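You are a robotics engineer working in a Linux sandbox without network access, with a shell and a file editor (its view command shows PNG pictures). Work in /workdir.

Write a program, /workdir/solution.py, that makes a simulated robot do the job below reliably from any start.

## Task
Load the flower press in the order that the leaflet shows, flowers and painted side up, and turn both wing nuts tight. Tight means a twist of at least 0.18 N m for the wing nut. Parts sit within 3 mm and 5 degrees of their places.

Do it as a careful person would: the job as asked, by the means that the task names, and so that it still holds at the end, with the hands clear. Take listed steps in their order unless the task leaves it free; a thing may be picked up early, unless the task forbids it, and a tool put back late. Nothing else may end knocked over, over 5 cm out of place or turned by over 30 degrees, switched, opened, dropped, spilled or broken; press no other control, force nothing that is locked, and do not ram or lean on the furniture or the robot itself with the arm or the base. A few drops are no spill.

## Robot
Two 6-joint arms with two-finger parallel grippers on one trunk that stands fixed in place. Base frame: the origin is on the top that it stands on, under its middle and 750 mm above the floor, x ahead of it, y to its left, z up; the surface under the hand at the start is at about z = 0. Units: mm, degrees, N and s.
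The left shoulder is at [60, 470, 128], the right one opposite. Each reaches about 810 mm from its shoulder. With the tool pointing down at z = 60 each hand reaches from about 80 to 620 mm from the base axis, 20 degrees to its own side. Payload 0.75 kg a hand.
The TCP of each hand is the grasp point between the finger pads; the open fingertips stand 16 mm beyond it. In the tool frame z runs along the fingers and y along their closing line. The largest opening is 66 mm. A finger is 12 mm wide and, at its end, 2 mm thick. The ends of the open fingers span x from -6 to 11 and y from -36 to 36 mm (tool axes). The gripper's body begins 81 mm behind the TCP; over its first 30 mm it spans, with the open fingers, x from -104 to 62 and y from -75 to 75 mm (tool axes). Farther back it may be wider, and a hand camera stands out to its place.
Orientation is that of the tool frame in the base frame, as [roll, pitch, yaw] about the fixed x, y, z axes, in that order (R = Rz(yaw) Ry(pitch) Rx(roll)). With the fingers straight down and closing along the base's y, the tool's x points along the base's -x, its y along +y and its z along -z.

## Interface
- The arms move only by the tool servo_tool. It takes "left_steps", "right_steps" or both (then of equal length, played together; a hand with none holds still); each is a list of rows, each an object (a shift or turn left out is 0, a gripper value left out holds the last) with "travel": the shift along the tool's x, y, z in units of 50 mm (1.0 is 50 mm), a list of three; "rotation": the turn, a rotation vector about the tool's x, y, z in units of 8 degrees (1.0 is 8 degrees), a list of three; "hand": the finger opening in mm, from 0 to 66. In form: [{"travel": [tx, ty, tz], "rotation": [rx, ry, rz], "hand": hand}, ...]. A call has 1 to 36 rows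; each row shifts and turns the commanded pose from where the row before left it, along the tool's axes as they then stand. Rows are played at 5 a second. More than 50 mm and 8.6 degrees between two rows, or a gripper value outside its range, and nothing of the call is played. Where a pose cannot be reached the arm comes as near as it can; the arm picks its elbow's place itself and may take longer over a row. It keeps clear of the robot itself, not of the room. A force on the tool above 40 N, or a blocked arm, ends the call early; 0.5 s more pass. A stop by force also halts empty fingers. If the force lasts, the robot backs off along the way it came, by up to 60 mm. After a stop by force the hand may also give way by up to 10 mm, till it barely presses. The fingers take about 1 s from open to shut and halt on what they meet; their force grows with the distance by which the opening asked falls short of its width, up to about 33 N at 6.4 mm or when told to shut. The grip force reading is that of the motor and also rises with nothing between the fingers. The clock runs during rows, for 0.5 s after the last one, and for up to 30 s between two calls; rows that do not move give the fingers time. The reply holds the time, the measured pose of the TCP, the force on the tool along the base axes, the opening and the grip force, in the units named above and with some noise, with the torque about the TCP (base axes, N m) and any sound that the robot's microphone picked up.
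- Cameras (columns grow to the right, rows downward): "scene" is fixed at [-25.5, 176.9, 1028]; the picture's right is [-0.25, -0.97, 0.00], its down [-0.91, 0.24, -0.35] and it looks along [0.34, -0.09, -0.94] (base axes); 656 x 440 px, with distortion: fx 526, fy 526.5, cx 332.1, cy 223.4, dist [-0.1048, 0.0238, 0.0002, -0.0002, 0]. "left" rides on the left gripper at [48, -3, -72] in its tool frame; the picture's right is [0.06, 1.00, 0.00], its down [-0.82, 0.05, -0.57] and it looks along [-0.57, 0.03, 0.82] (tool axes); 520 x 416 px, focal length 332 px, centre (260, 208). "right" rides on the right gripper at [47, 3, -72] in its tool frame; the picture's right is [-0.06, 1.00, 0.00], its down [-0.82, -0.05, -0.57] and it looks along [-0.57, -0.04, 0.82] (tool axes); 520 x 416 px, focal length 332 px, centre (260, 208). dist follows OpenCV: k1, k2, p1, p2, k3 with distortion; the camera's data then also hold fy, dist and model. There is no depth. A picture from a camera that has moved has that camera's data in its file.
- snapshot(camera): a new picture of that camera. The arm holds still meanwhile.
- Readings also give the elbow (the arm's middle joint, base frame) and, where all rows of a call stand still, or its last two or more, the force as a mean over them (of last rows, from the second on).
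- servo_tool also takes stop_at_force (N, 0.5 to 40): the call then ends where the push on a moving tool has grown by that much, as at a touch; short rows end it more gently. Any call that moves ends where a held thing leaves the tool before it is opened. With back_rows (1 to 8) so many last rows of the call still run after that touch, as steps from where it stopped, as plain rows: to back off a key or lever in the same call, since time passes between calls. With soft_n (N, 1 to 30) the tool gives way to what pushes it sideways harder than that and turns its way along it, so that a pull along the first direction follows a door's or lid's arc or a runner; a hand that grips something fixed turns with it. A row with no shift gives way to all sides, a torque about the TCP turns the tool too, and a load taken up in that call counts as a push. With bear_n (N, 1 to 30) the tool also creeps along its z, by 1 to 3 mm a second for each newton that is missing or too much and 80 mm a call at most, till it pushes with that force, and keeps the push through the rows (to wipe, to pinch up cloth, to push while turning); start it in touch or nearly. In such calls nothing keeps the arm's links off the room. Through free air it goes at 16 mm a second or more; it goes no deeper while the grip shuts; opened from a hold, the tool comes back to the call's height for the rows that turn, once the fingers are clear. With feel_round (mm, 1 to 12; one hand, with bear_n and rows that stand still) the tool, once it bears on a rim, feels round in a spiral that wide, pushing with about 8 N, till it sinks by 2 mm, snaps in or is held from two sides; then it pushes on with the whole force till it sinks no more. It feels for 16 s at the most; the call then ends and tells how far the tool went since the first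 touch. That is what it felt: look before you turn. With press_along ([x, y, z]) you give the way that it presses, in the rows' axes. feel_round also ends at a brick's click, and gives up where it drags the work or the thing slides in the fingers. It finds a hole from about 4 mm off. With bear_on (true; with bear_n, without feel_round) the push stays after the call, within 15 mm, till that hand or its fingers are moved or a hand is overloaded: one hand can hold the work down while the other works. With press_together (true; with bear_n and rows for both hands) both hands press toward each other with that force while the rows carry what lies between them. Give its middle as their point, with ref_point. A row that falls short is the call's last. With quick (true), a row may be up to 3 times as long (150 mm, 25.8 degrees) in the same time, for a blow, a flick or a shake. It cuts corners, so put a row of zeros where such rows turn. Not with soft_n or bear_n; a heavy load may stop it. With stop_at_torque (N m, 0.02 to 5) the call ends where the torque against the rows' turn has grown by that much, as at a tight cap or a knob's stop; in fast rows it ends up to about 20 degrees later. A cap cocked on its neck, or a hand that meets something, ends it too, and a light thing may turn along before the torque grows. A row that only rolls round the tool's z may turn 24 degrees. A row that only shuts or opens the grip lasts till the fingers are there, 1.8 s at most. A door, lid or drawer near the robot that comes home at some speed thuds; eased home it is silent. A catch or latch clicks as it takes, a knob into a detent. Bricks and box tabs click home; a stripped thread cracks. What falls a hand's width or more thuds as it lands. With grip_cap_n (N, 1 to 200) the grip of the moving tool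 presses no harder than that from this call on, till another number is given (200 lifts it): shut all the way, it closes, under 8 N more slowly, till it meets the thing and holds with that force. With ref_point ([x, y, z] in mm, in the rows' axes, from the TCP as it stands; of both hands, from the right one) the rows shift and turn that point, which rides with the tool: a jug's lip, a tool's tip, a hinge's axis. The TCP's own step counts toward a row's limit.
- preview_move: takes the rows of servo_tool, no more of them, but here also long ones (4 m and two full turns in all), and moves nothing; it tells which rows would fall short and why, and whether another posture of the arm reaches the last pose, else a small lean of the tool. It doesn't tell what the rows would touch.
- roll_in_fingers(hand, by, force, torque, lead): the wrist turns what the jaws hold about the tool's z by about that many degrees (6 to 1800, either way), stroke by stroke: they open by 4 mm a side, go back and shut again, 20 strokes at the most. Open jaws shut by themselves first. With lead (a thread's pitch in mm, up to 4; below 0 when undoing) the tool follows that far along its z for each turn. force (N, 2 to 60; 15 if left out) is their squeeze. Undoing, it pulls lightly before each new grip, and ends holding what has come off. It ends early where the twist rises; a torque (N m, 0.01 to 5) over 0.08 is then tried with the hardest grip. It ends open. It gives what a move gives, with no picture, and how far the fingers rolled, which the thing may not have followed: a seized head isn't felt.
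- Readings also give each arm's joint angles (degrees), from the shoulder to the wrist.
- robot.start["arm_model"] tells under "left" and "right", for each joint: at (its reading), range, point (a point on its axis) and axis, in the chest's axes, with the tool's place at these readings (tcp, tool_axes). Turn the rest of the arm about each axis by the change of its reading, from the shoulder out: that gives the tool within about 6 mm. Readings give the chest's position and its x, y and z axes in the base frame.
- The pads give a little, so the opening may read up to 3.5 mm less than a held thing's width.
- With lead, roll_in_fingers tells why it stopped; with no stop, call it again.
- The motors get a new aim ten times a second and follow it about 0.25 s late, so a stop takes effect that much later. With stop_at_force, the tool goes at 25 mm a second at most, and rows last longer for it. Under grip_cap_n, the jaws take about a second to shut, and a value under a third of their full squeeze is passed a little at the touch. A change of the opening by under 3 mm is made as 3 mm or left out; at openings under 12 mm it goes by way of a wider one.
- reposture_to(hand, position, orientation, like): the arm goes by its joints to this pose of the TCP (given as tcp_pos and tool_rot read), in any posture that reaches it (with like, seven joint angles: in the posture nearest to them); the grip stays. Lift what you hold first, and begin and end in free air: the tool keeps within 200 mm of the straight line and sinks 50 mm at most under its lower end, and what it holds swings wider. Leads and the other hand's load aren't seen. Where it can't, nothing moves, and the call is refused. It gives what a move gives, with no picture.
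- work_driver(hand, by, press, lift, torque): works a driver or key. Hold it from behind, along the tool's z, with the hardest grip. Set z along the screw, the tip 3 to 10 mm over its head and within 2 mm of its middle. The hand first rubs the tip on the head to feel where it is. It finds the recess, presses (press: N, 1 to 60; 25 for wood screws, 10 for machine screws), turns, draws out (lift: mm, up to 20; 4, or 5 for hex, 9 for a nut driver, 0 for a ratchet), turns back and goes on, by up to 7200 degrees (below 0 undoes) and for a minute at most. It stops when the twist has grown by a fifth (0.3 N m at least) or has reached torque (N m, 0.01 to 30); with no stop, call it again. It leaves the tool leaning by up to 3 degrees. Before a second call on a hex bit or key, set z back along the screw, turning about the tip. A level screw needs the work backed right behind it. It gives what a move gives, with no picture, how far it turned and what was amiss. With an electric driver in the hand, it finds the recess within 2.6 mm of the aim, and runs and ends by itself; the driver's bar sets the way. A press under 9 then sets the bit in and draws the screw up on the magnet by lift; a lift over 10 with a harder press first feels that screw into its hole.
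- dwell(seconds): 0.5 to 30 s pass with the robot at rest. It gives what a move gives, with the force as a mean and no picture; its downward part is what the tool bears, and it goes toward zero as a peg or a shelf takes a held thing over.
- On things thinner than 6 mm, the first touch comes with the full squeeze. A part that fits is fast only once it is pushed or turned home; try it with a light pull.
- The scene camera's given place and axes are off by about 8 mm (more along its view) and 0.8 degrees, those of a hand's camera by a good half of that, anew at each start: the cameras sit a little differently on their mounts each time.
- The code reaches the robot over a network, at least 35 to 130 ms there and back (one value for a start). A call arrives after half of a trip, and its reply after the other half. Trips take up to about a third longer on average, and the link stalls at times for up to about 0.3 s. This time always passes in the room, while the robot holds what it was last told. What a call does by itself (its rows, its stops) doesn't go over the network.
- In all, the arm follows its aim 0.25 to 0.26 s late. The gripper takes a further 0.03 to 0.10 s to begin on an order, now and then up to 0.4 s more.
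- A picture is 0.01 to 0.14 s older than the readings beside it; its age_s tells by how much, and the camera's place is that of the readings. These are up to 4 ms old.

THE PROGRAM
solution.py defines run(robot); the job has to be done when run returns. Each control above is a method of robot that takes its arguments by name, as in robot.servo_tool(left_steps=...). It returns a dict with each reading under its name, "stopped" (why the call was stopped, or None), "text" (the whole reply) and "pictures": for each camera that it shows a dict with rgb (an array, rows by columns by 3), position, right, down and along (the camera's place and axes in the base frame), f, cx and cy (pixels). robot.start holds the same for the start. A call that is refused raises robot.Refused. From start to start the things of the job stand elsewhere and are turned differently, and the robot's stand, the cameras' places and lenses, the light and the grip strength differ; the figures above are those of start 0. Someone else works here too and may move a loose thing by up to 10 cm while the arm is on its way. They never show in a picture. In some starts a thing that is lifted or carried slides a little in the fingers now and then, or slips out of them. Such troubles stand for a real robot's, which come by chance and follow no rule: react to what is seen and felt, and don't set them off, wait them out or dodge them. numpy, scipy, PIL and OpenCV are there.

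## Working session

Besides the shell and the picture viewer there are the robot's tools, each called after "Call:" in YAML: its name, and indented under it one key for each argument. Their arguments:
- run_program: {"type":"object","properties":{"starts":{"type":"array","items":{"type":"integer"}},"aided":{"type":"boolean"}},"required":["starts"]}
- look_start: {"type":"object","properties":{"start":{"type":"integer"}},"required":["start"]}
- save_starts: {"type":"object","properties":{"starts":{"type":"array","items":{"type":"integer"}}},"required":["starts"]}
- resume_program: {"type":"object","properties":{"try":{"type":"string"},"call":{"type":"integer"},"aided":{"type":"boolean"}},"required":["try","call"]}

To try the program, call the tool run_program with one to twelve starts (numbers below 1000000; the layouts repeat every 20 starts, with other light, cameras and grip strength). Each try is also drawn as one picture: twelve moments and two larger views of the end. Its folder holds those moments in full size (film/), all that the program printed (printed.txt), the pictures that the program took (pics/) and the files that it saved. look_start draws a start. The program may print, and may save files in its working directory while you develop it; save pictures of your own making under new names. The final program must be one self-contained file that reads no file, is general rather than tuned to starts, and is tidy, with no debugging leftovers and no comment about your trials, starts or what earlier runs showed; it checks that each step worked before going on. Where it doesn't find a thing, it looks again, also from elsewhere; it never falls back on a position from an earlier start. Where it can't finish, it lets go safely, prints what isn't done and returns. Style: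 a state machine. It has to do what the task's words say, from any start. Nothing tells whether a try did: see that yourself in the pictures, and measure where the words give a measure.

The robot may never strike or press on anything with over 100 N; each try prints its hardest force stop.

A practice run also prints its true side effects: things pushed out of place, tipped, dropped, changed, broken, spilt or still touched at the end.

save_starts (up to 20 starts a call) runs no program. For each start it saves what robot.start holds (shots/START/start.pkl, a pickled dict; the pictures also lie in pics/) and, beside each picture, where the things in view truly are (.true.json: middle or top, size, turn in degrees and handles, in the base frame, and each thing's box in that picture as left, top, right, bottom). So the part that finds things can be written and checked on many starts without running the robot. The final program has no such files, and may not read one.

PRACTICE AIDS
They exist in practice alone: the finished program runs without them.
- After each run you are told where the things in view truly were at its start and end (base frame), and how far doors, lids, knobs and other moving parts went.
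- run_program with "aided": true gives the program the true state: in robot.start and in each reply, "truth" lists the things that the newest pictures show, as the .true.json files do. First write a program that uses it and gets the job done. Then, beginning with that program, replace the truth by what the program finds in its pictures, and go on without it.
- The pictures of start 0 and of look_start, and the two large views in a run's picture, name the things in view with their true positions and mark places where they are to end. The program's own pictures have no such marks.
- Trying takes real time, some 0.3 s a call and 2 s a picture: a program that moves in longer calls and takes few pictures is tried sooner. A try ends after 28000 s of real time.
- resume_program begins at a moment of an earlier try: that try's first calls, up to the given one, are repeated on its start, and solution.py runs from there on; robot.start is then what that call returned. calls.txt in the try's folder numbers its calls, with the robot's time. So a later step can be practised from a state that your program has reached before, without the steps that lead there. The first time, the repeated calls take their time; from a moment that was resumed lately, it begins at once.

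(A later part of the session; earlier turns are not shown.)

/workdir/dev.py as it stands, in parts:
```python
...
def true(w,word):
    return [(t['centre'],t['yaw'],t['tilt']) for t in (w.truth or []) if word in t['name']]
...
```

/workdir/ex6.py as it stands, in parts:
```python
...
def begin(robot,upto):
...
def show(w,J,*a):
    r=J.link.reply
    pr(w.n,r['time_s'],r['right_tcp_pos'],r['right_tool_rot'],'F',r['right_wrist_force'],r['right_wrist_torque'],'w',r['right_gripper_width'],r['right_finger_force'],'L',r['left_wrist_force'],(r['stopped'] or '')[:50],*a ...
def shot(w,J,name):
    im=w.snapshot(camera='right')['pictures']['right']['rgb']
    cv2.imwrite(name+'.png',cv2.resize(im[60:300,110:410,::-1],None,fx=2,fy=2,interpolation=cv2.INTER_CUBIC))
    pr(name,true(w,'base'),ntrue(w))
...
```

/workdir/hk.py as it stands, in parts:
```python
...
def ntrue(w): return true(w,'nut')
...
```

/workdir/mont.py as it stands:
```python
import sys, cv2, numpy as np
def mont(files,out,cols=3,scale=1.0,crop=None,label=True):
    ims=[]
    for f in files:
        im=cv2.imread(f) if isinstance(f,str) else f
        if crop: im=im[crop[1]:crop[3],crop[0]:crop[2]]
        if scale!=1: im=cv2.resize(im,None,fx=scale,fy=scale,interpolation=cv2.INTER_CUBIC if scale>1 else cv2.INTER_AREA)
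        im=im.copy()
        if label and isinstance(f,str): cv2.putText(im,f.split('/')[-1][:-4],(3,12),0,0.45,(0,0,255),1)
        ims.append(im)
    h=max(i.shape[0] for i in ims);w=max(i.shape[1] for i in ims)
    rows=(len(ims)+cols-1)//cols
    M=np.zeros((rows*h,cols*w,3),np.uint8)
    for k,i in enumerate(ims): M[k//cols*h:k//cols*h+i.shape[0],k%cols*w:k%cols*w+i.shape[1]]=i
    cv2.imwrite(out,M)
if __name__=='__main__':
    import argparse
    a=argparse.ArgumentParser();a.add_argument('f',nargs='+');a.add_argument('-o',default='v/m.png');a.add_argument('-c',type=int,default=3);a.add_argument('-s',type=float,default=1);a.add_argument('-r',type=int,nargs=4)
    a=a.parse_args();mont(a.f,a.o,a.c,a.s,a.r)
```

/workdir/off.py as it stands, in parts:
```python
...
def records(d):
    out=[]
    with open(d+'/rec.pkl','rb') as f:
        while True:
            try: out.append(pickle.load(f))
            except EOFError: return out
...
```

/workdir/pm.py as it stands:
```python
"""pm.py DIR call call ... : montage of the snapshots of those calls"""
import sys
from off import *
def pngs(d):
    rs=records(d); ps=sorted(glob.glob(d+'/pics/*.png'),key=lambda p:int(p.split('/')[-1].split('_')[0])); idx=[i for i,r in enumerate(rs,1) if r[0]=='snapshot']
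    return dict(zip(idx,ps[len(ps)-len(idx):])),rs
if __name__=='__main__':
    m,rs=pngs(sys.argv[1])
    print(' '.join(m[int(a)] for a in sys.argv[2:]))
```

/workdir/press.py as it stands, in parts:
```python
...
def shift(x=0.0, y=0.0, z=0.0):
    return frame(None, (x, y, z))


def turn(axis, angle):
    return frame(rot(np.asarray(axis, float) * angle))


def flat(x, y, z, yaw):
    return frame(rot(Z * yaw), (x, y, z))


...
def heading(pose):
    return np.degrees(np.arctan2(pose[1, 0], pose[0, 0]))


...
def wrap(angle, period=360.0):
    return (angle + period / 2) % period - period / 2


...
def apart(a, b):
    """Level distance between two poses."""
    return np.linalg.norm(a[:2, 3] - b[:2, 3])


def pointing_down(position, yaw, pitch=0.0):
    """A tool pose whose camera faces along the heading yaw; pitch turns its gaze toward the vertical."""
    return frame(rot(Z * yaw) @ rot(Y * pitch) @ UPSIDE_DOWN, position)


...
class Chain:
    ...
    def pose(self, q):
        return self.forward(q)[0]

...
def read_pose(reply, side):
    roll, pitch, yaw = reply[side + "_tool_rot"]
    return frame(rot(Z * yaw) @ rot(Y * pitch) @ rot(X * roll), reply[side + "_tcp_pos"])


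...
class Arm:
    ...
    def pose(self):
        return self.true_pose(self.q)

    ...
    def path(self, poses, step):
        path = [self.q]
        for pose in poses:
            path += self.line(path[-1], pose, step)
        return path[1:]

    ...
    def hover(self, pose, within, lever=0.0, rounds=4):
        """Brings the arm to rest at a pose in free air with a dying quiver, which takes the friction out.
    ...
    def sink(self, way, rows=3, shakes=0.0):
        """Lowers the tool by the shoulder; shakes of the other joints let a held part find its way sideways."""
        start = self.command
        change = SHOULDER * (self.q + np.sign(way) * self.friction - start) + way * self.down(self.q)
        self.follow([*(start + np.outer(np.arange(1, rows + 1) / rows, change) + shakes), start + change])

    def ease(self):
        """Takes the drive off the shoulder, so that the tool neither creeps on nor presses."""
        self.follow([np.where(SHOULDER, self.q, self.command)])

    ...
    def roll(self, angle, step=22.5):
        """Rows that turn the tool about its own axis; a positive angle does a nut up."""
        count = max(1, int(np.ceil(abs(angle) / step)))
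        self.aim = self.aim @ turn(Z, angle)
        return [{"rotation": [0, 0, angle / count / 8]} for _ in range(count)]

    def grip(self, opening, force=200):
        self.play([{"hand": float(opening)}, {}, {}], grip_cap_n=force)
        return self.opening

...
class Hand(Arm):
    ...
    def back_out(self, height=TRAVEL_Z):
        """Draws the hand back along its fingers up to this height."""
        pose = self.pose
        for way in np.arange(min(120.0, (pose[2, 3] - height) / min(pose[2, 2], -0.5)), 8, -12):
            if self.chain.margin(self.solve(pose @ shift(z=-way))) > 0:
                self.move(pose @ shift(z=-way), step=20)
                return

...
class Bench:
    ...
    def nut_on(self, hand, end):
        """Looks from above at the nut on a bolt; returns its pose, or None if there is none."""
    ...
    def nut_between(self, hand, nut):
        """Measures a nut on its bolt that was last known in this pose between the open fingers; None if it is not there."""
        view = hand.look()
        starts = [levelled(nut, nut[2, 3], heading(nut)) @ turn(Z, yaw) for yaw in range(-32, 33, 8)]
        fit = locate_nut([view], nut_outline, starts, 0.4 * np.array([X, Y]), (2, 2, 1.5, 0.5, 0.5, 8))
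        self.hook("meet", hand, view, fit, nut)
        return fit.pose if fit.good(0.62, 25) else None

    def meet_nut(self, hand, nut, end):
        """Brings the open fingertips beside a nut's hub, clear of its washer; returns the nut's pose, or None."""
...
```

```bash
cd /workdir && cat > t83.py <<'E'
import sys
from off import *
d,a,b=sys.argv[1],int(sys.argv[2]),int(sys.argv[3])
for i,(n,k,r) in enumerate(records(d),1):
    if a<=i<=b and not isinstance(r,str):
        if n=='snapshot':
            print(i,'snap',[(t['centre'],t['yaw']) for t in r['truth'] if 'base' in t['name'] or 'nut' in t['name']]); continue
        rows=k.get('left_steps') or k.get('right_steps') or []
        R=read_pose(r,'right')[:3,:3]
        print(i,'L' if 'left_steps' in k else 'R',len(rows),[x['hand'] for x in rows if 'hand' in x],r['right_tcp_pos'],r['right_tool_rot'],'Ft',np.round(R.T@r['right_wrist_force'],1),'Tz',r['right_wrist_torque'][2],'w',r['right_gripper_width'],r['right_finger_force'],'L',r['left_tcp_pos'],r['left_wrist_force'],r['left_wrist_torque'][2],(r['stopped'] or '')[:20],[(t['centre'],t['yaw']) for t in (r.get('truth') or []) if 'base' in t['name']])
E
python3 t83.py runs/057_start148 583 600; echo; python3 t83.py runs/054_start124 579 590;  python3 mont.py $(python3 pm.py runs/057_start148 586) -o v/m.png -c 1 -s 1.5
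```

```text
583 snap [([267.0, -13.0, 41.0], -175.0), ([334.0, -7.0, 85.0], -85.0), ([199.0, -19.0, 79.0], -45.0)]
584 R 2 [] [204.5, -25.9, 88.6] [-179.4, -3.1, -74.2] Ft [ 4.8  2.7 -0.2] Tz -0.04 w 48.0 0.1 L [362.0, 30.0, 38.8] [-0.2, 0.6, 10.4] -0.01  [([267.0, -13.0, 41.0], -175.0)]
585 R 1 [] [204.4, -26.8, 88.9] [-179.5, -3.2, -74.2] Ft [3.7 3.3 2.7] Tz 0.01 w 48.0 0.1 L [362.0, 30.0, 38.8] [-0.7, 0.4, 10.7] -0.01  [([267.0, -13.0, 41.0], -175.0)]
586 snap [([267.0, -13.0, 41.0], -175.0), ([334.0, -7.0, 85.0], -85.0), ([199.0, -19.0, 79.0], -45.0)]
587 R 2 [20.0] [204.7, -26.0, 88.9] [-179.4, -3.0, -73.8] Ft [-1.4 -1.2 -0.3] Tz -0.02 w 20.0 0.1 L [362.0, 30.0, 38.8] [0.4, -0.2, 10.7] 0.01  [([267.0, -13.0, 41.0], -175.0)]
588 R 1 [] [205.1, -26.1, 89.1] [-178.2, -2.6, -96.3] Ft [0.5 0.1 3.2] Tz 0.03 w 20.3 0.9 L [362.0, 30.0, 38.8] [-0.3, 0.4, 10.7] 0.04  [([267.0, -13.0, 41.0], -175.0)]
589 R 1 [] [206.8, -25.6, 89.2] [-177.4, -1.4, -119.2] Ft [-5.8  0.7  0.4] Tz 0.09 w 20.6 1.6 L [362.0, 30.0, 38.8] [-0.6, -0.1, 10.2] 0.04  [([267.0, -13.0, 41.0], -175.0)]
590 R 1 [] [205.8, -26.2, 89.1] [-176.9, -0.6, -141.2] Ft [-1.  -0.3  0.3] Tz 0.21 w 21.5 4.1 L [362.0, 30.0, 38.8] [-0.2, -0.8, 10.5] -0.1  [([266.0, -13.0, 41.0], -175.0)]
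591 R 1 [] [204.4, -25.2, 89.5] [-177.1, 0.4, -157.7] Ft [-2.5  2.8 -0.8] Tz 0.38 w 21.8 5.6 L [362.0, 30.0, 38.8] [1.0, -0.6, 11.2] -0.05  [([266.0, -12.0, 41.0], -176.0)]
592 R 1 [] [201.7, -23.8, 89.4] [-177.4, 0.7, -166.5] Ft [-0.4  2.5  0.5] Tz 0.13 w 21.8 8.2 L [362.1, 30.0, 38.8] [0.4, -0.4, 10.3] -0.01  [([265.0, -11.0, 41.0], -177.0)]
593 R 1 [] [195.0, -22.6, 89.3] [-177.7, 1.4, 171.2] Ft [3.8 2.6 0.2] Tz 0.09 w 21.5 6.9 L [362.1, 30.0, 38.8] [0.4, 1.1, 10.6] 0.02  [([265.0, -9.0, 41.0], -177.0)]
594 R 1 [] [190.5, -22.1, 89.5] [-178.2, 2.0, 148.3] Ft [-2.1 -6.3  2.3] Tz 0.02 w 19.1 0.1 L [362.1, 30.1, 39.0] [-2.5, 2.0, 0.3] 0.08 stopped in row 1 (ri [([265.0, -10.0, 41.0], -177.0)]
595 R 3 [48.0] [183.6, -20.1, 92.3] [-178.5, 1.9, 149.1] Ft [ 2.3 -1.7 -5.4] Tz 0.06 w 47.5 0.0 L [363.0, 31.1, 39.5] [-1.6, 2.0, 0.8] 0.06  [([265.0, -4.0, 46.0], -177.0)]
596 R 3 [63.5] [184.2, -20.2, 92.7] [-178.5, 1.9, 149.5] Ft [ 0.2 -5.2 -1.3] Tz 0.06 w 63.4 0.0 L [363.0, 31.0, 39.6] [-1.8, 2.7, 0.3] 0.03  [([266.0, 0.0, 41.0], 178.0)]
597 R 2 [] [185.3, -20.1, 113.1] [-177.4, 2.4, 149.3] Ft [-0.2  1.2  3.9] Tz 0.01 w 63.5 0.2 L [363.0, 30.9, 39.6] [-1.3, 2.6, 0.1] 0.0  [([266.0, -1.0, 41.0], 178.0)]
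598 R 18 [66.0] [274.4, -213.8, 197.9] [-179.5, -2.5, -94.5] Ft [-4.3 -2.8  0.6] Tz 0.0 w 63.5 0.0 L [363.0, 30.7, 39.7] [-1.5, 1.4, -0.1] 0.03  [([266.0, -1.0, 41.0], 178.0)]
599 L 3 [0.0] [274.4, -213.9, 198.0] [-179.5, -2.5, -94.6] Ft [-4.4 -2.7  0.6] Tz -0.01 w 63.5 0.0 L [363.0, 30.6, 39.7] [-1.3, 1.1, 0.3] -0.01  [([266.0, -1.0, 41.0], 178.0)]
600 L 6 [] [274.3, -214.1, 198.0] [-179.5, -2.5, -94.6] Ft [-4.5 -2.4 -0.2] Tz 0.01 w 63.5 0.1 L [354.4, 94.0, 128.7] [6.3, -5.7, -1.5] 0.12  [([266.0, -1.0, 41.0], 178.0)]

579 snap [([269.0, -6.0, 41.0], -12.0), ([335.0, -20.0, 85.0], -100.0), ([202.0, 9.0, 79.0], -45.0)]
580 R 2 [20.0] [206.7, 2.2, 92.7] [179.7, -1.3, -70.0] Ft [-2.8 -2.3 -1.4] Tz 0.0 w 20.3 0.0 L [369.6, 10.5, 36.4] [0.6, 0.7, 12.6] 0.0  [([269.0, -6.0, 41.0], -12.0)]
581 R 1 [] [207.6, 1.9, 92.7] [-179.7, -1.3, -92.6] Ft [-0.3 -0.2  0.6] Tz 0.0 w 20.3 0.2 L [369.6, 10.5, 36.4] [-1.3, 1.1, 12.0] 0.02  [([269.0, -6.0, 41.0], -12.0)]
582 R 1 [] [209.5, 2.2, 92.8] [-179.2, -0.9, -115.7] Ft [ 2.2 -0.6  0.1] Tz 0.09 w 20.3 1.1 L [369.6, 10.5, 36.4] [-0.1, -0.4, 11.9] 0.03  [([269.0, -6.0, 41.0], -12.0)]
583 R 1 [] [208.7, 1.5, 93.3] [-178.9, -0.8, -138.7] Ft [ 3.8 -2.7  2.2] Tz 0.04 w 19.9 0.1 L [369.6, 10.5, 36.4] [0.1, 0.6, 11.8] -0.01  [([269.0, -5.0, 41.0], -13.0)]
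584 R 1 [] [208.0, 1.4, 93.2] [-178.6, -0.3, -161.9] Ft [-1.7  2.4 -1.5] Tz 0.0 w 19.6 0.0 L [369.6, 10.4, 36.4] [-0.3, -1.1, 12.2] -0.03  [([268.0, -4.0, 41.0], -13.0)]
585 R 1 [] [205.8, 1.8, 93.3] [-178.5, 0.2, 176.0] Ft [ 0.9 -3.1  0.3] Tz 0.06 w 20.6 2.8 L [369.6, 10.4, 36.4] [0.0, -0.2, 12.2] -0.06  [([268.0, -3.0, 41.0], -14.0)]
586 R 1 [] [205.5, 1.9, 93.3] [-178.7, 0.7, 153.1] Ft [ 0.4  0.5 -1.4] Tz 0.06 w 21.0 4.0 L [369.6, 10.4, 36.4] [-0.6, 0.0, 11.6] -0.01  [([268.0, -2.0, 41.0], -14.0)]
587 R 1 [] [203.2, 2.9, 94.5] [-179.2, 1.3, 131.6] Ft [-3.8 -7.3  3.5] Tz 0.1 w 19.6 0.6 L [369.7, 10.6, 36.7] [-3.7, 4.2, -0.7] 0.15 stopped in row 1 (ri [([269.0, -3.0, 42.0], -14.0)]
588 R 3 [48.0] [198.4, 4.9, 95.4] [-179.5, 1.4, 132.8] Ft [ 1.1  1.9 -0.5] Tz 0.0 w 47.6 0.0 L [370.0, 10.6, 36.9] [-1.4, -0.2, 0.7] 0.08  [([271.0, 4.0, 43.0], -17.0)]
589 R 3 [63.6] [196.2, 5.1, 95.4] [-179.3, 1.4, 132.8] Ft [ 0.1 -4.7  2.3] Tz 0.03 w 63.3 0.0 L [370.6, 10.9, 36.9] [0.1, -0.1, -0.7] 0.05  [([274.0, 7.0, 43.0], -19.0)]
590 R 2 [] [201.5, 1.3, 113.0] [-178.0, 2.1, 131.4] Ft [-3.7 -3.1  6.5] Tz -0.11 w 63.7 0.7 L [371.4, 11.3, 37.6] [-0.6, 0.7, 0.3] 0.01  [([276.0, 5.0, 52.0], -19.0)]
```

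```bash
cd /workdir && cat >> ex6.py <<'E'
def repress(J):
    J.left.sink(14,rows=2)
def place(w,J,nut,yaw,off,depth):
    """hand such that at tool heading yaw the nut would lie at off"""
    h=J.right
    goal=(pointing_down((*nut[:2,3],nut[2,3]+depth),yaw)@shift(-off[0],-off[1]))[:3,3]
    h.hover(pointing_down(goal+Z*2,heading(h.pose)),(1.0,1.0,3),rounds=3)
    z=(h.pose-nut)[2,3]
    if z>depth+1: h.sink(z-depth,rows=1); h.ease()
def trial(w,J,nut,fork,play,off,n):
    """nut is loose by about 80 degrees"""
    h=J.right
    start=wrap(h.q[5]+heading(h.pose)-heading(nut)+90+play-20,180)
    h.play(h.roll(start-h.q[5])); y0=heading(h.pose)
    place(w,J,nut,y0-110,off,3.5)
    pos=(inv(h.pose@turn(Z,110))@nut)[:3,3]
    stopped=h.play([{"hand":fork}],grip_cap_n=200); tw=[0.0]; ff=[]; turned=0; p0=h.pose
    while not stopped and tw[-1]<TIGHT and turned<200:
        s=np.clip((TIGHT+0.04-tw[-1])/0.014,7,23)
        stopped=h.play(h.roll(s,24)); turned+=s; r=J.link.reply
        tw.append(r['right_wrist_torque'][2]); ff.append((r['right_gripper_width'],r['right_finger_force'],round(apart(p0,h.pose),1)))
    pr('trial',n,'fork',fork,round(w.t),'pos',pos,'turned',round(turned),tw,(stopped or '')[:60],'\n      ',ff,true(w,'base'),ntrue(w)[-1:])
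    if stopped or tw[-1]<TIGHT:
        shot(w,J,f'e{n}_a')
        if stopped: repress(J)
        st=h.play(h.roll(-80,10)); show(w,J,true(w,'base'))
        if st: repress(J)
        shot(w,J,f'e{n}_b'); h.grip(48); show(w,J,true(w,'base')); shot(w,J,f'e{n}_c')
        return None
    h.play([{"hand":48.0}]+h.roll(-play-5))
    return J.nut_between(h,flat(*nut[:3,3],heading(h.pose)+90))
def loosen(w,J,nut):
    h=J.right
    start=wrap(h.q[5]+heading(h.pose)-heading(nut)+90-50,180)+50
    if h.play(h.roll(start-h.q[5])+[{"hand":16.0}]+h.roll(-115,15),grip_cap_n=200): repress(J)
    h.play([{"hand":48.0}]+h.roll(30))
    return J.nut_between(h,flat(*nut[:3,3],heading(h.pose)+90))
E
cat > solution.py <<'E'
import sys; sys.path.insert(0,'/workdir')
from ex6 import *
@guarded
def run(robot):
    w,J=begin(robot,578); h=J.right; t0=time.time()
    nut=J.nut_between(h,flat(205.1,10.4,84.5,heading(h.pose)+90+45-200))
    def again(nut):
        if nut is None: h.back_out(); nut=J.nut_on(h,-1)
        return J.meet_nut(h,nut,-1)
    for n,(fork,play) in enumerate([(20.,45),(15.,30),(12.,25)]*5):
        nut=trial(w,J,again(nut),fork,play,(-3,(-1.5,1.5,0,-1.5,1.5)[n//3]),n)
        nut=loosen(w,J,again(nut))
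        if time.time()-t0>1800: break
E
```

```text
(no output)
```

Call:
resume_program:
  try: "054_start124"
  call: 578
  aided: true

```text
start 124: the program ran to its end; ended at 1219 s after 63 calls; force stops 0; side effects: press base is still touched; picture: runs/058_start124/film.png
truly, at the start (base frame, mm): flower press base middle [277.0, 19.0, 41.0], turned -30.0 degrees; corrugated card middle [247.0, 286.0, 16.0], turned -86.0 degrees; lavender blotter middle [392.0, -258.0, 16.0], turned -91.0 degrees; corrugated card middle [321.0, 289.0, 16.0], turned -87.0 degrees; fern blotter middle [242.0, -258.0, 16.0], turned -90.0 degrees; corrugated card middle [397.0, 292.0, 16.0], turned -88.0 degrees; daisy blotter middle [316.0, -258.0, 16.0], turned -89.0 degrees; corrugated card middle [470.0, 296.0, 16.0], turned -89.0 degrees; painted top board middle [466.0, -257.0, 19.0], turned -90.0 degrees; bobbin spacer middle [293.0, 418.0, 12.0], turned -88.0 degrees; washer middle [245.0, -388.0, 15.0], turned -90.0 degrees; bobbin spacer middle [377.0, 435.0, 12.0], turned 113.0 degrees; washer middle [300.0, -388.0, 15.0], turned -90.0 degrees; wing nut middle [402.0, -389.0, 12.0], turned -28.0 degrees; wing nut middle [551.0, -210.0, 6.0], turned 99.0 degrees; blotter tray middle [355.0, -293.0, 9.0], turned -90.0 degrees
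truly, at the end (base frame, mm): flower press base middle [269.0, -9.0, 41.0], turned -10.0 degrees; lavender blotter middle [270.0, -9.0, 22.0], turned 170.0 degrees; corrugated card middle [269.0, -10.0, 26.0], turned -10.0 degrees; fern blotter middle [270.0, -8.0, 30.0], turned 170.0 degrees; corrugated card middle [269.0, -10.0, 34.0], turned -10.0 degrees; daisy blotter middle [270.0, -8.0, 38.0], turned 170.0 degrees; corrugated card middle [269.0, -10.0, 42.0], turned -10.0 degrees; painted top board middle [269.0, -9.0, 49.0], turned 169.0 degrees; bobbin spacer middle [335.0, -22.0, 60.0], turned -80.0 degrees; washer middle [336.0, -21.0, 68.0], turned 179.0 degrees; bobbin spacer middle [202.0, 3.0, 60.0], turned 51.0 degrees; washer middle [202.0, 3.0, 68.0], turned -84.0 degrees; wing nut middle [336.0, -21.0, 85.0], turned -98.0 degrees; wing nut middle [202.0, 3.0, 80.0], turned 124.0 degrees; press leaflet middle [634.0, 67.0, 133.0], turned -90.0 degrees; blotter tray middle [352.0, -296.0, 9.0], turned -90.0 degrees
```

```bash
cd /workdir; grep -v "^  meet\|^  nut" runs/058_start124/out.txt | cut -c1-300
```

```text
trial 0 fork 20.0 1144 pos [-2.03 -0.38  0.37] turned 207 [0.0, 0.01, 0.04, 0.06, 0.07, 0.05, 0.05, 0.04, 0.07, 0.01]  
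       [(20.3, 0.7, np.float64(1.5)), (20.6, 1.5, np.float64(2.0)), (20.3, 0.6, np.float64(1.9)), (20.3, 0.7, np.float64(2.2)), (20.6, 0.7, np.float64(2.2)), (20.6, 1.3, np.float64(2.2)), (20.6, 1.1, np.float64(2.2)), (20.3, 0.6, np.float64(0.6)), (20.3, 0.2, np.float64(0.6))] [([269.0, -4.0, 41.0],
e0_a [([269.0, -4.0, 41.0], -13.0, 0)] [([335.0, -20.0, 85.0], -101.0, 0), ([202.0, 12.0, 79.0], -64.0, 0)]
601 1146.7 [214.1, 2.2, 84.5] [-177.8, -0.8, 155.7] F [-0.7, 0.2, 0.7] [0.11, 0.04, -0.02] w 19.9 0.7 L [-0.2, 0.3, 11.3]  [([269.0, -4.0, 41.0], -13.0, 0)]
e0_b [([269.0, -4.0, 41.0], -13.0, 0)] [([335.0, -20.0, 85.0], -101.0, 0), ([202.0, 12.0, 79.0], -64.0, 0)]
603 1148.3 [214.5, 2.1, 84.4] [-177.8, -0.7, 155.8] F [0.6, 4.5, 1.1] [-0.2, 0.12, -0.01] w 47.9 0.0 L [0.1, -0.2, 12.2]  [([269.0, -4.0, 41.0], -13.0, 0)]
e0_c [([269.0, -4.0, 41.0], -13.0, 0)] [([335.0, -20.0, 85.0], -101.0, 0), ([202.0, 12.0, 79.0], -64.0, 0)]
trial 1 fork 15.0 1212 pos [-4.04 -2.98  2.58] turned 207 [0.0, 0.02, -0.02, -0.01, 0.05, 0.0, 0.05, 0.03, 0.01, -0.02]  
       [(15.0, 0.1, np.float64(0.3)), (15.0, 0.0, np.float64(0.3)), (15.0, 0.8, np.float64(1.0)), (15.0, 0.9, np.float64(0.6)), (15.0, 0.5, np.float64(0.4)), (15.0, 0.7, np.float64(0.1)), (15.0, 1.1, np.float64(0.3)), (15.0, 0.7, np.float64(0.3)), (15.4, 1.2, np.float64(0.3))] [([269.0, -8.0, 41.0],
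e1_a [([269.0, -8.0, 41.0], -11.0, 0)] [([336.0, -21.0, 85.0], -99.0, 0), ([202.0, 6.0, 79.0], 94.0, 0)]
637 1215.0 [211.7, -4.4, 88.8] [-178.0, -1.1, 155.3] F [-0.4, 1.4, -2.3] [0.16, 0.07, -0.06] w 15.0 1.4 L [-0.7, -0.2, 12.5]  [([269.0, -9.0, 41.0], -10.0, 0)]
e1_b [([269.0, -9.0, 41.0], -10.0, 0)] [([336.0, -21.0, 85.0], -98.0, 0), ([202.0, 3.0, 80.0], 124.0, 0)]
639 1216.6 [213.2, -5.3, 90.0] [-177.9, -1.0, 155.3] F [-1.8, -4.7, -2.7] [0.24, -0.02, 0.01] w 47.9 0.0 L [-0.3, -0.1, 12.8]  [([269.0, -9.0, 41.0], -10.0, 0)]
e1_c [([269.0, -9.0, 41.0], -10.0, 0)] [([336.0, -21.0, 85.0], -98.0, 0), ([202.0, 3.0, 80.0], 124.0, 0)]
Traceback (most recent call last):
  File "/workdir/hk.py", line 5, in run
    try: f(robot)
         ~^^^^^^^
  File "solution.py", line 12, in run
    nut=loosen(w,J,again(nut))
                   ~~~~~^^^^^
  File "solution.py", line 8, in again
    if nut is None: h.back_out(); nut=J.nut_on(h,-1)
                                      ~~~~~~~~^^^^^^
  File "/workdir/press.py", line 1796, in nut_on
    hand.travel(flat(*spot[:2], TRAVEL_Z + 12, hand.outward(spot)) @ pointing_down(-15 * X, swing), hand=OPEN, rest=2)
    ~~~~~~~~~~~^^^^^^^^^^^^^^^^^^^^^^^^^^^^^^^^^^^^^^^^^^^^^^^^^^^^^^^^^^^^^^^^^^^^^^^^^^^^^^^^^^^^^^^^^^^^^^^^^^^^^^^
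  File "/workdir/press.py", line 1003, in travel
    if not all(self.link.clear(apply(self.true_pose(q), HAND_POINTS), 10) for q in self.path(ways + [pose], 35)):
                                                                                   ~~~~~~~~~^^^^^^^^^^^^^^^^^^^
  File "/workdir/press.py", line 987, in path
    path += self.line(path[-1], pose, step)
            ~~~~~~~~~^^^^^^^^^^^^^^^^^^^^^^
  File "/workdir/press.py", line 973, in line
    raise Trouble(f"the {self.side} hand cannot reach {np.round(pose[:3, 3])}")
press.Trouble: the right hand cannot reach [214.   1. 125.]
```

```bash
cd /workdir; grep "^  meet\|^  nut" runs/058_start124/out.txt | cut -c1-260; python3 - <<'E'
from off import *
for i,(n,k,r) in enumerate(records('runs/058_start124'),579):
    if n=='snapshot' or isinstance(r,str): continue
    rows=k.get('left_steps') or k.get('right_steps') or []
    if i<606 or i>625: print(i,len(rows),[x['hand'] for x in rows if 'hand' in x],r['right_tcp_pos'],r['right_tool_rot'],r['right_joint angles'][6],r['right_gripper_width'],[t['yaw'] for t in r['truth'] if 'nut' in t['name']])
E
```

```text
  meet 0 q6 -32 [-2.18 -0.25  8.73] dyaw 4.4 0.89 58.0 [205.04  10.54  84.62] [([269.0, -6.0, 41.0], -12.0, 0)] [([335.0, -20.0, 85.0], -100.0, 0), ([202.0, 9.0, 79.0], -45.0, 0)]
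  meet 1118 q6 -33 [-2.86 -1.49  1.81] dyaw -0.1 0.85 55.0 [205.18  10.49  84.72] [([269.0, -6.0, 41.0], -12.0, 0)] [([335.0, -20.0, 85.0], -100.0, 0), ([202.0, 9.0, 79.0], -45.0, 0)]
  nut 1157 [ 204.95    8.57   85.27 -163.76    0.34    0.03] 0.86 56.0 [([335.0, -21.0, 85.0], -99.0, 0), ([202.0, 7.0, 79.0], 16.0, 0)]
  meet 1183 q6 42 [0.39 2.88 3.37] dyaw 0.9 0.92 56.0 [204.09   8.38  85.52] [([269.0, -7.0, 41.0], -12.0, 0)] [([335.0, -21.0, 85.0], -99.0, 0), ([202.0, 7.0, 79.0], 16.0, 0)]
  meet 1188 q6 -29 [-0.24  0.43  4.14] dyaw -8.2 0.84 54.0 [204.93   6.97  85.16] [([269.0, -8.0, 41.0], -11.0, 0)] [([336.0, -21.0, 85.0], -99.0, 0), ([202.0, 6.0, 79.0], 94.0, 0)]
580 2 [] [206.8, 1.8, 86.2] [179.5, -1.9, -74.2] -32.7 48.3 [-100.0, -45.0]
581 1 [] [206.3, 1.0, 86.1] [179.3, -2.1, -74.2] -32.8 48.3 [-100.0, -45.0]
583 1 [] [206.7, 1.4, 86.1] [179.3, -2.0, -70.5] -36.4 48.3 [-100.0, -45.0]
584 36 [] [212.4, 0.0, 87.4] [-179.3, 1.9, 110.2] 142.2 48.3 [-100.0, -45.0]
585 2 [] [211.3, 1.1, 88.8] [-179.3, 1.7, 110.2] 142.2 48.3 [-100.0, -45.0]
586 14 [] [209.3, 2.0, 88.2] [-179.2, 1.8, 109.4] 143.2 48.3 [-100.0, -45.0]
587 14 [] [209.6, 4.1, 91.0] [-179.5, 1.4, 109.6] 143.1 48.3 [-100.0, -45.0]
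588 2 [] [209.3, 3.3, 84.7] [-178.9, 2.1, 109.6] 143.2 48.3 [-100.0, -45.0]
589 1 [] [208.9, 3.8, 84.6] [-178.9, 1.9, 109.6] 143.1 48.3 [-100.0, -45.0]
590 1 [20.0] [209.3, 3.6, 84.7] [-179.0, 2.0, 109.6] 143.1 20.3 [-100.0, -45.0]
591 1 [] [207.9, 4.0, 84.9] [-179.6, 2.2, 87.1] 165.6 20.3 [-101.0, -49.0]
592 1 [] [207.4, 4.1, 84.8] [-179.8, 2.2, 77.8] 174.9 20.6 [-101.0, -58.0]
593 1 [] [207.4, 4.0, 84.8] [-179.8, 2.2, 77.8] 174.9 20.3 [-101.0, -58.0]
594 1 [] [207.1, 4.0, 84.9] [-179.5, 2.2, 77.6] 174.9 20.3 [-101.0, -58.0]
595 1 [] [207.1, 4.0, 84.8] [-179.5, 2.2, 77.6] 174.9 20.6 [-101.0, -58.0]
596 1 [] [207.1, 4.0, 84.8] [-179.2, 2.2, 77.4] 174.9 20.6 [-101.0, -58.0]
597 1 [] [207.1, 4.0, 84.8] [-179.2, 2.2, 77.4] 174.9 20.6 [-101.0, -58.0]
598 1 [] [208.7, 3.9, 84.6] [-178.8, 2.1, 76.9] 175.0 20.3 [-101.0, -64.0]
599 1 [] [208.7, 3.9, 84.6] [-178.8, 2.1, 76.9] 175.0 20.3 [-101.0, -64.0]
601 8 [] [214.1, 2.2, 84.5] [-177.8, -0.8, 155.7] 95.6 19.9 [-101.0, -64.0]
603 3 [48.0] [214.5, 2.1, 84.4] [-177.8, -0.7, 155.8] 95.4 47.9 [-101.0, -64.0]
605 23 [] [213.0, 4.2, 119.0] [176.8, -1.2, -31.5] -76.2 47.9 [-99.0, 16.0]
626 1 [15.0] [207.2, -3.0, 87.4] [-179.8, 1.9, 85.4] 167.2 15.0 [-99.0, 94.0]
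627 1 [] [206.9, -3.0, 87.5] [179.9, 1.9, 77.5] 175.2 15.0 [-99.0, 94.0]
628 1 [] [206.9, -3.0, 87.2] [-179.9, 1.9, 77.3] 175.2 15.0 [-99.0, 94.0]
629 1 [] [206.7, -3.9, 88.1] [-179.5, 2.1, 77.2] 175.1 15.0 [-99.0, 94.0]
630 1 [] [206.9, -3.5, 88.2] [-179.3, 2.0, 76.9] 175.2 15.0 [-99.0, 94.0]
631 1 [] [207.0, -3.4, 88.2] [-179.3, 1.9, 76.9] 175.2 15.0 [-99.0, 94.0]
632 1 [] [207.2, -3.1, 88.4] [-179.3, 1.9, 76.7] 175.4 15.0 [-99.0, 94.0]
633 1 [] [207.3, -2.8, 88.2] [-178.9, 1.7, 76.5] 175.4 15.0 [-99.0, 94.0]
634 1 [] [207.4, -2.8, 88.2] [-178.9, 1.7, 76.5] 175.4 15.0 [-99.0, 94.0]
635 1 [] [207.4, -3.1, 88.4] [-178.4, 1.7, 76.3] 175.3 15.4 [-99.0, 94.0]
637 8 [] [211.7, -4.4, 88.8] [-178.0, -1.1, 155.3] 95.8 15.0 [-98.0, 124.0]
639 3 [48.0] [213.2, -5.3, 90.0] [-177.9, -1.0, 155.3] 95.6 47.9 [-98.0, 124.0]
641 21 [] [215.1, -5.8, 93.5] [-178.9, 1.2, 75.7] 175.1 47.9 [-98.0, 124.0]
```

```bash
cd /workdir && wc -l src/*.py && cat build.sh final.py
```

```text
   236 src/a_head.py
   598 src/b_view.py
   328 src/c_arm.py
   117 src/d_hand.py
   174 src/e_job.py
   184 src/f_plates.py
   225 src/g_nuts.py
   197 src/h_states.py
  2059 total
#!/bin/bash
cd /workdir; cat src/*.py > press.py
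"""builds solution.py from src without the dev lines, and lints it"""
import ast,glob,re,sys
text=''.join(open(f).read() for f in sorted(glob.glob('/workdir/src/*.py')))
text=''.join(l for l in text.splitlines(True) if 'self.hook(' not in l and '# dev' not in l)
text=re.sub(r'\n{4,}','\n\n\n',text)
text=re.sub(r'([^\n])\n\n(# -{20})',r'\1\n\n\n\2',text)
tree=ast.parse(text)
for f in ast.walk(tree):
    if isinstance(f,ast.FunctionDef):
        st={n.id for n in ast.walk(f) if isinstance(n,ast.Name) and isinstance(n.ctx,ast.Store)}|{a.arg for a in f.args.args}
        ld={n.id for n in ast.walk(f) if isinstance(n,ast.Name) and isinstance(n.ctx,ast.Load)}
        un=st-ld-{'_','self'}
        if un: print('unused in',f.name,un)
words=re.findall(r'\w+',text)
import collections,builtins
c=collections.Counter(words)
for n in ast.walk(tree):
    if isinstance(n,(ast.FunctionDef,ast.ClassDef)) and c[n.name]<2 and not n.name.startswith('__'): print('never used',n.name)
    if isinstance(n,ast.Name) and isinstance(n.ctx,ast.Store) and c[n.id]<2 and n.id!='_': print('never used',n.id)
    if isinstance(n,ast.Attribute) and c[n.attr]<2 and isinstance(n.value,ast.Name) and n.value.id in('self','hand','view'): print('lone attribute',n.attr)
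defined={n.id for n in ast.walk(tree) if isinstance(n,ast.Name) and isinstance(n.ctx,ast.Store)}|{n.name for n in ast.walk(tree) if isinstance(n,(ast.FunctionDef,ast.ClassDef))}|{n.arg for n in ast.walk(tree) if isinstance(n,ast.arg)}|set(dir(builtins))|{'np','cv2','collections','itertools','linear_sum_assignment','trouble'}
print('undefined',{n.id for n in ast.walk(tree) if isinstance(n,ast.Name)}-defined)
print('long',[i+1 for i,l in enumerate(text.splitlines()) if len(l)>125],'lines',text.count('\n'))
open('/workdir/solution.py','w').write(text)
```

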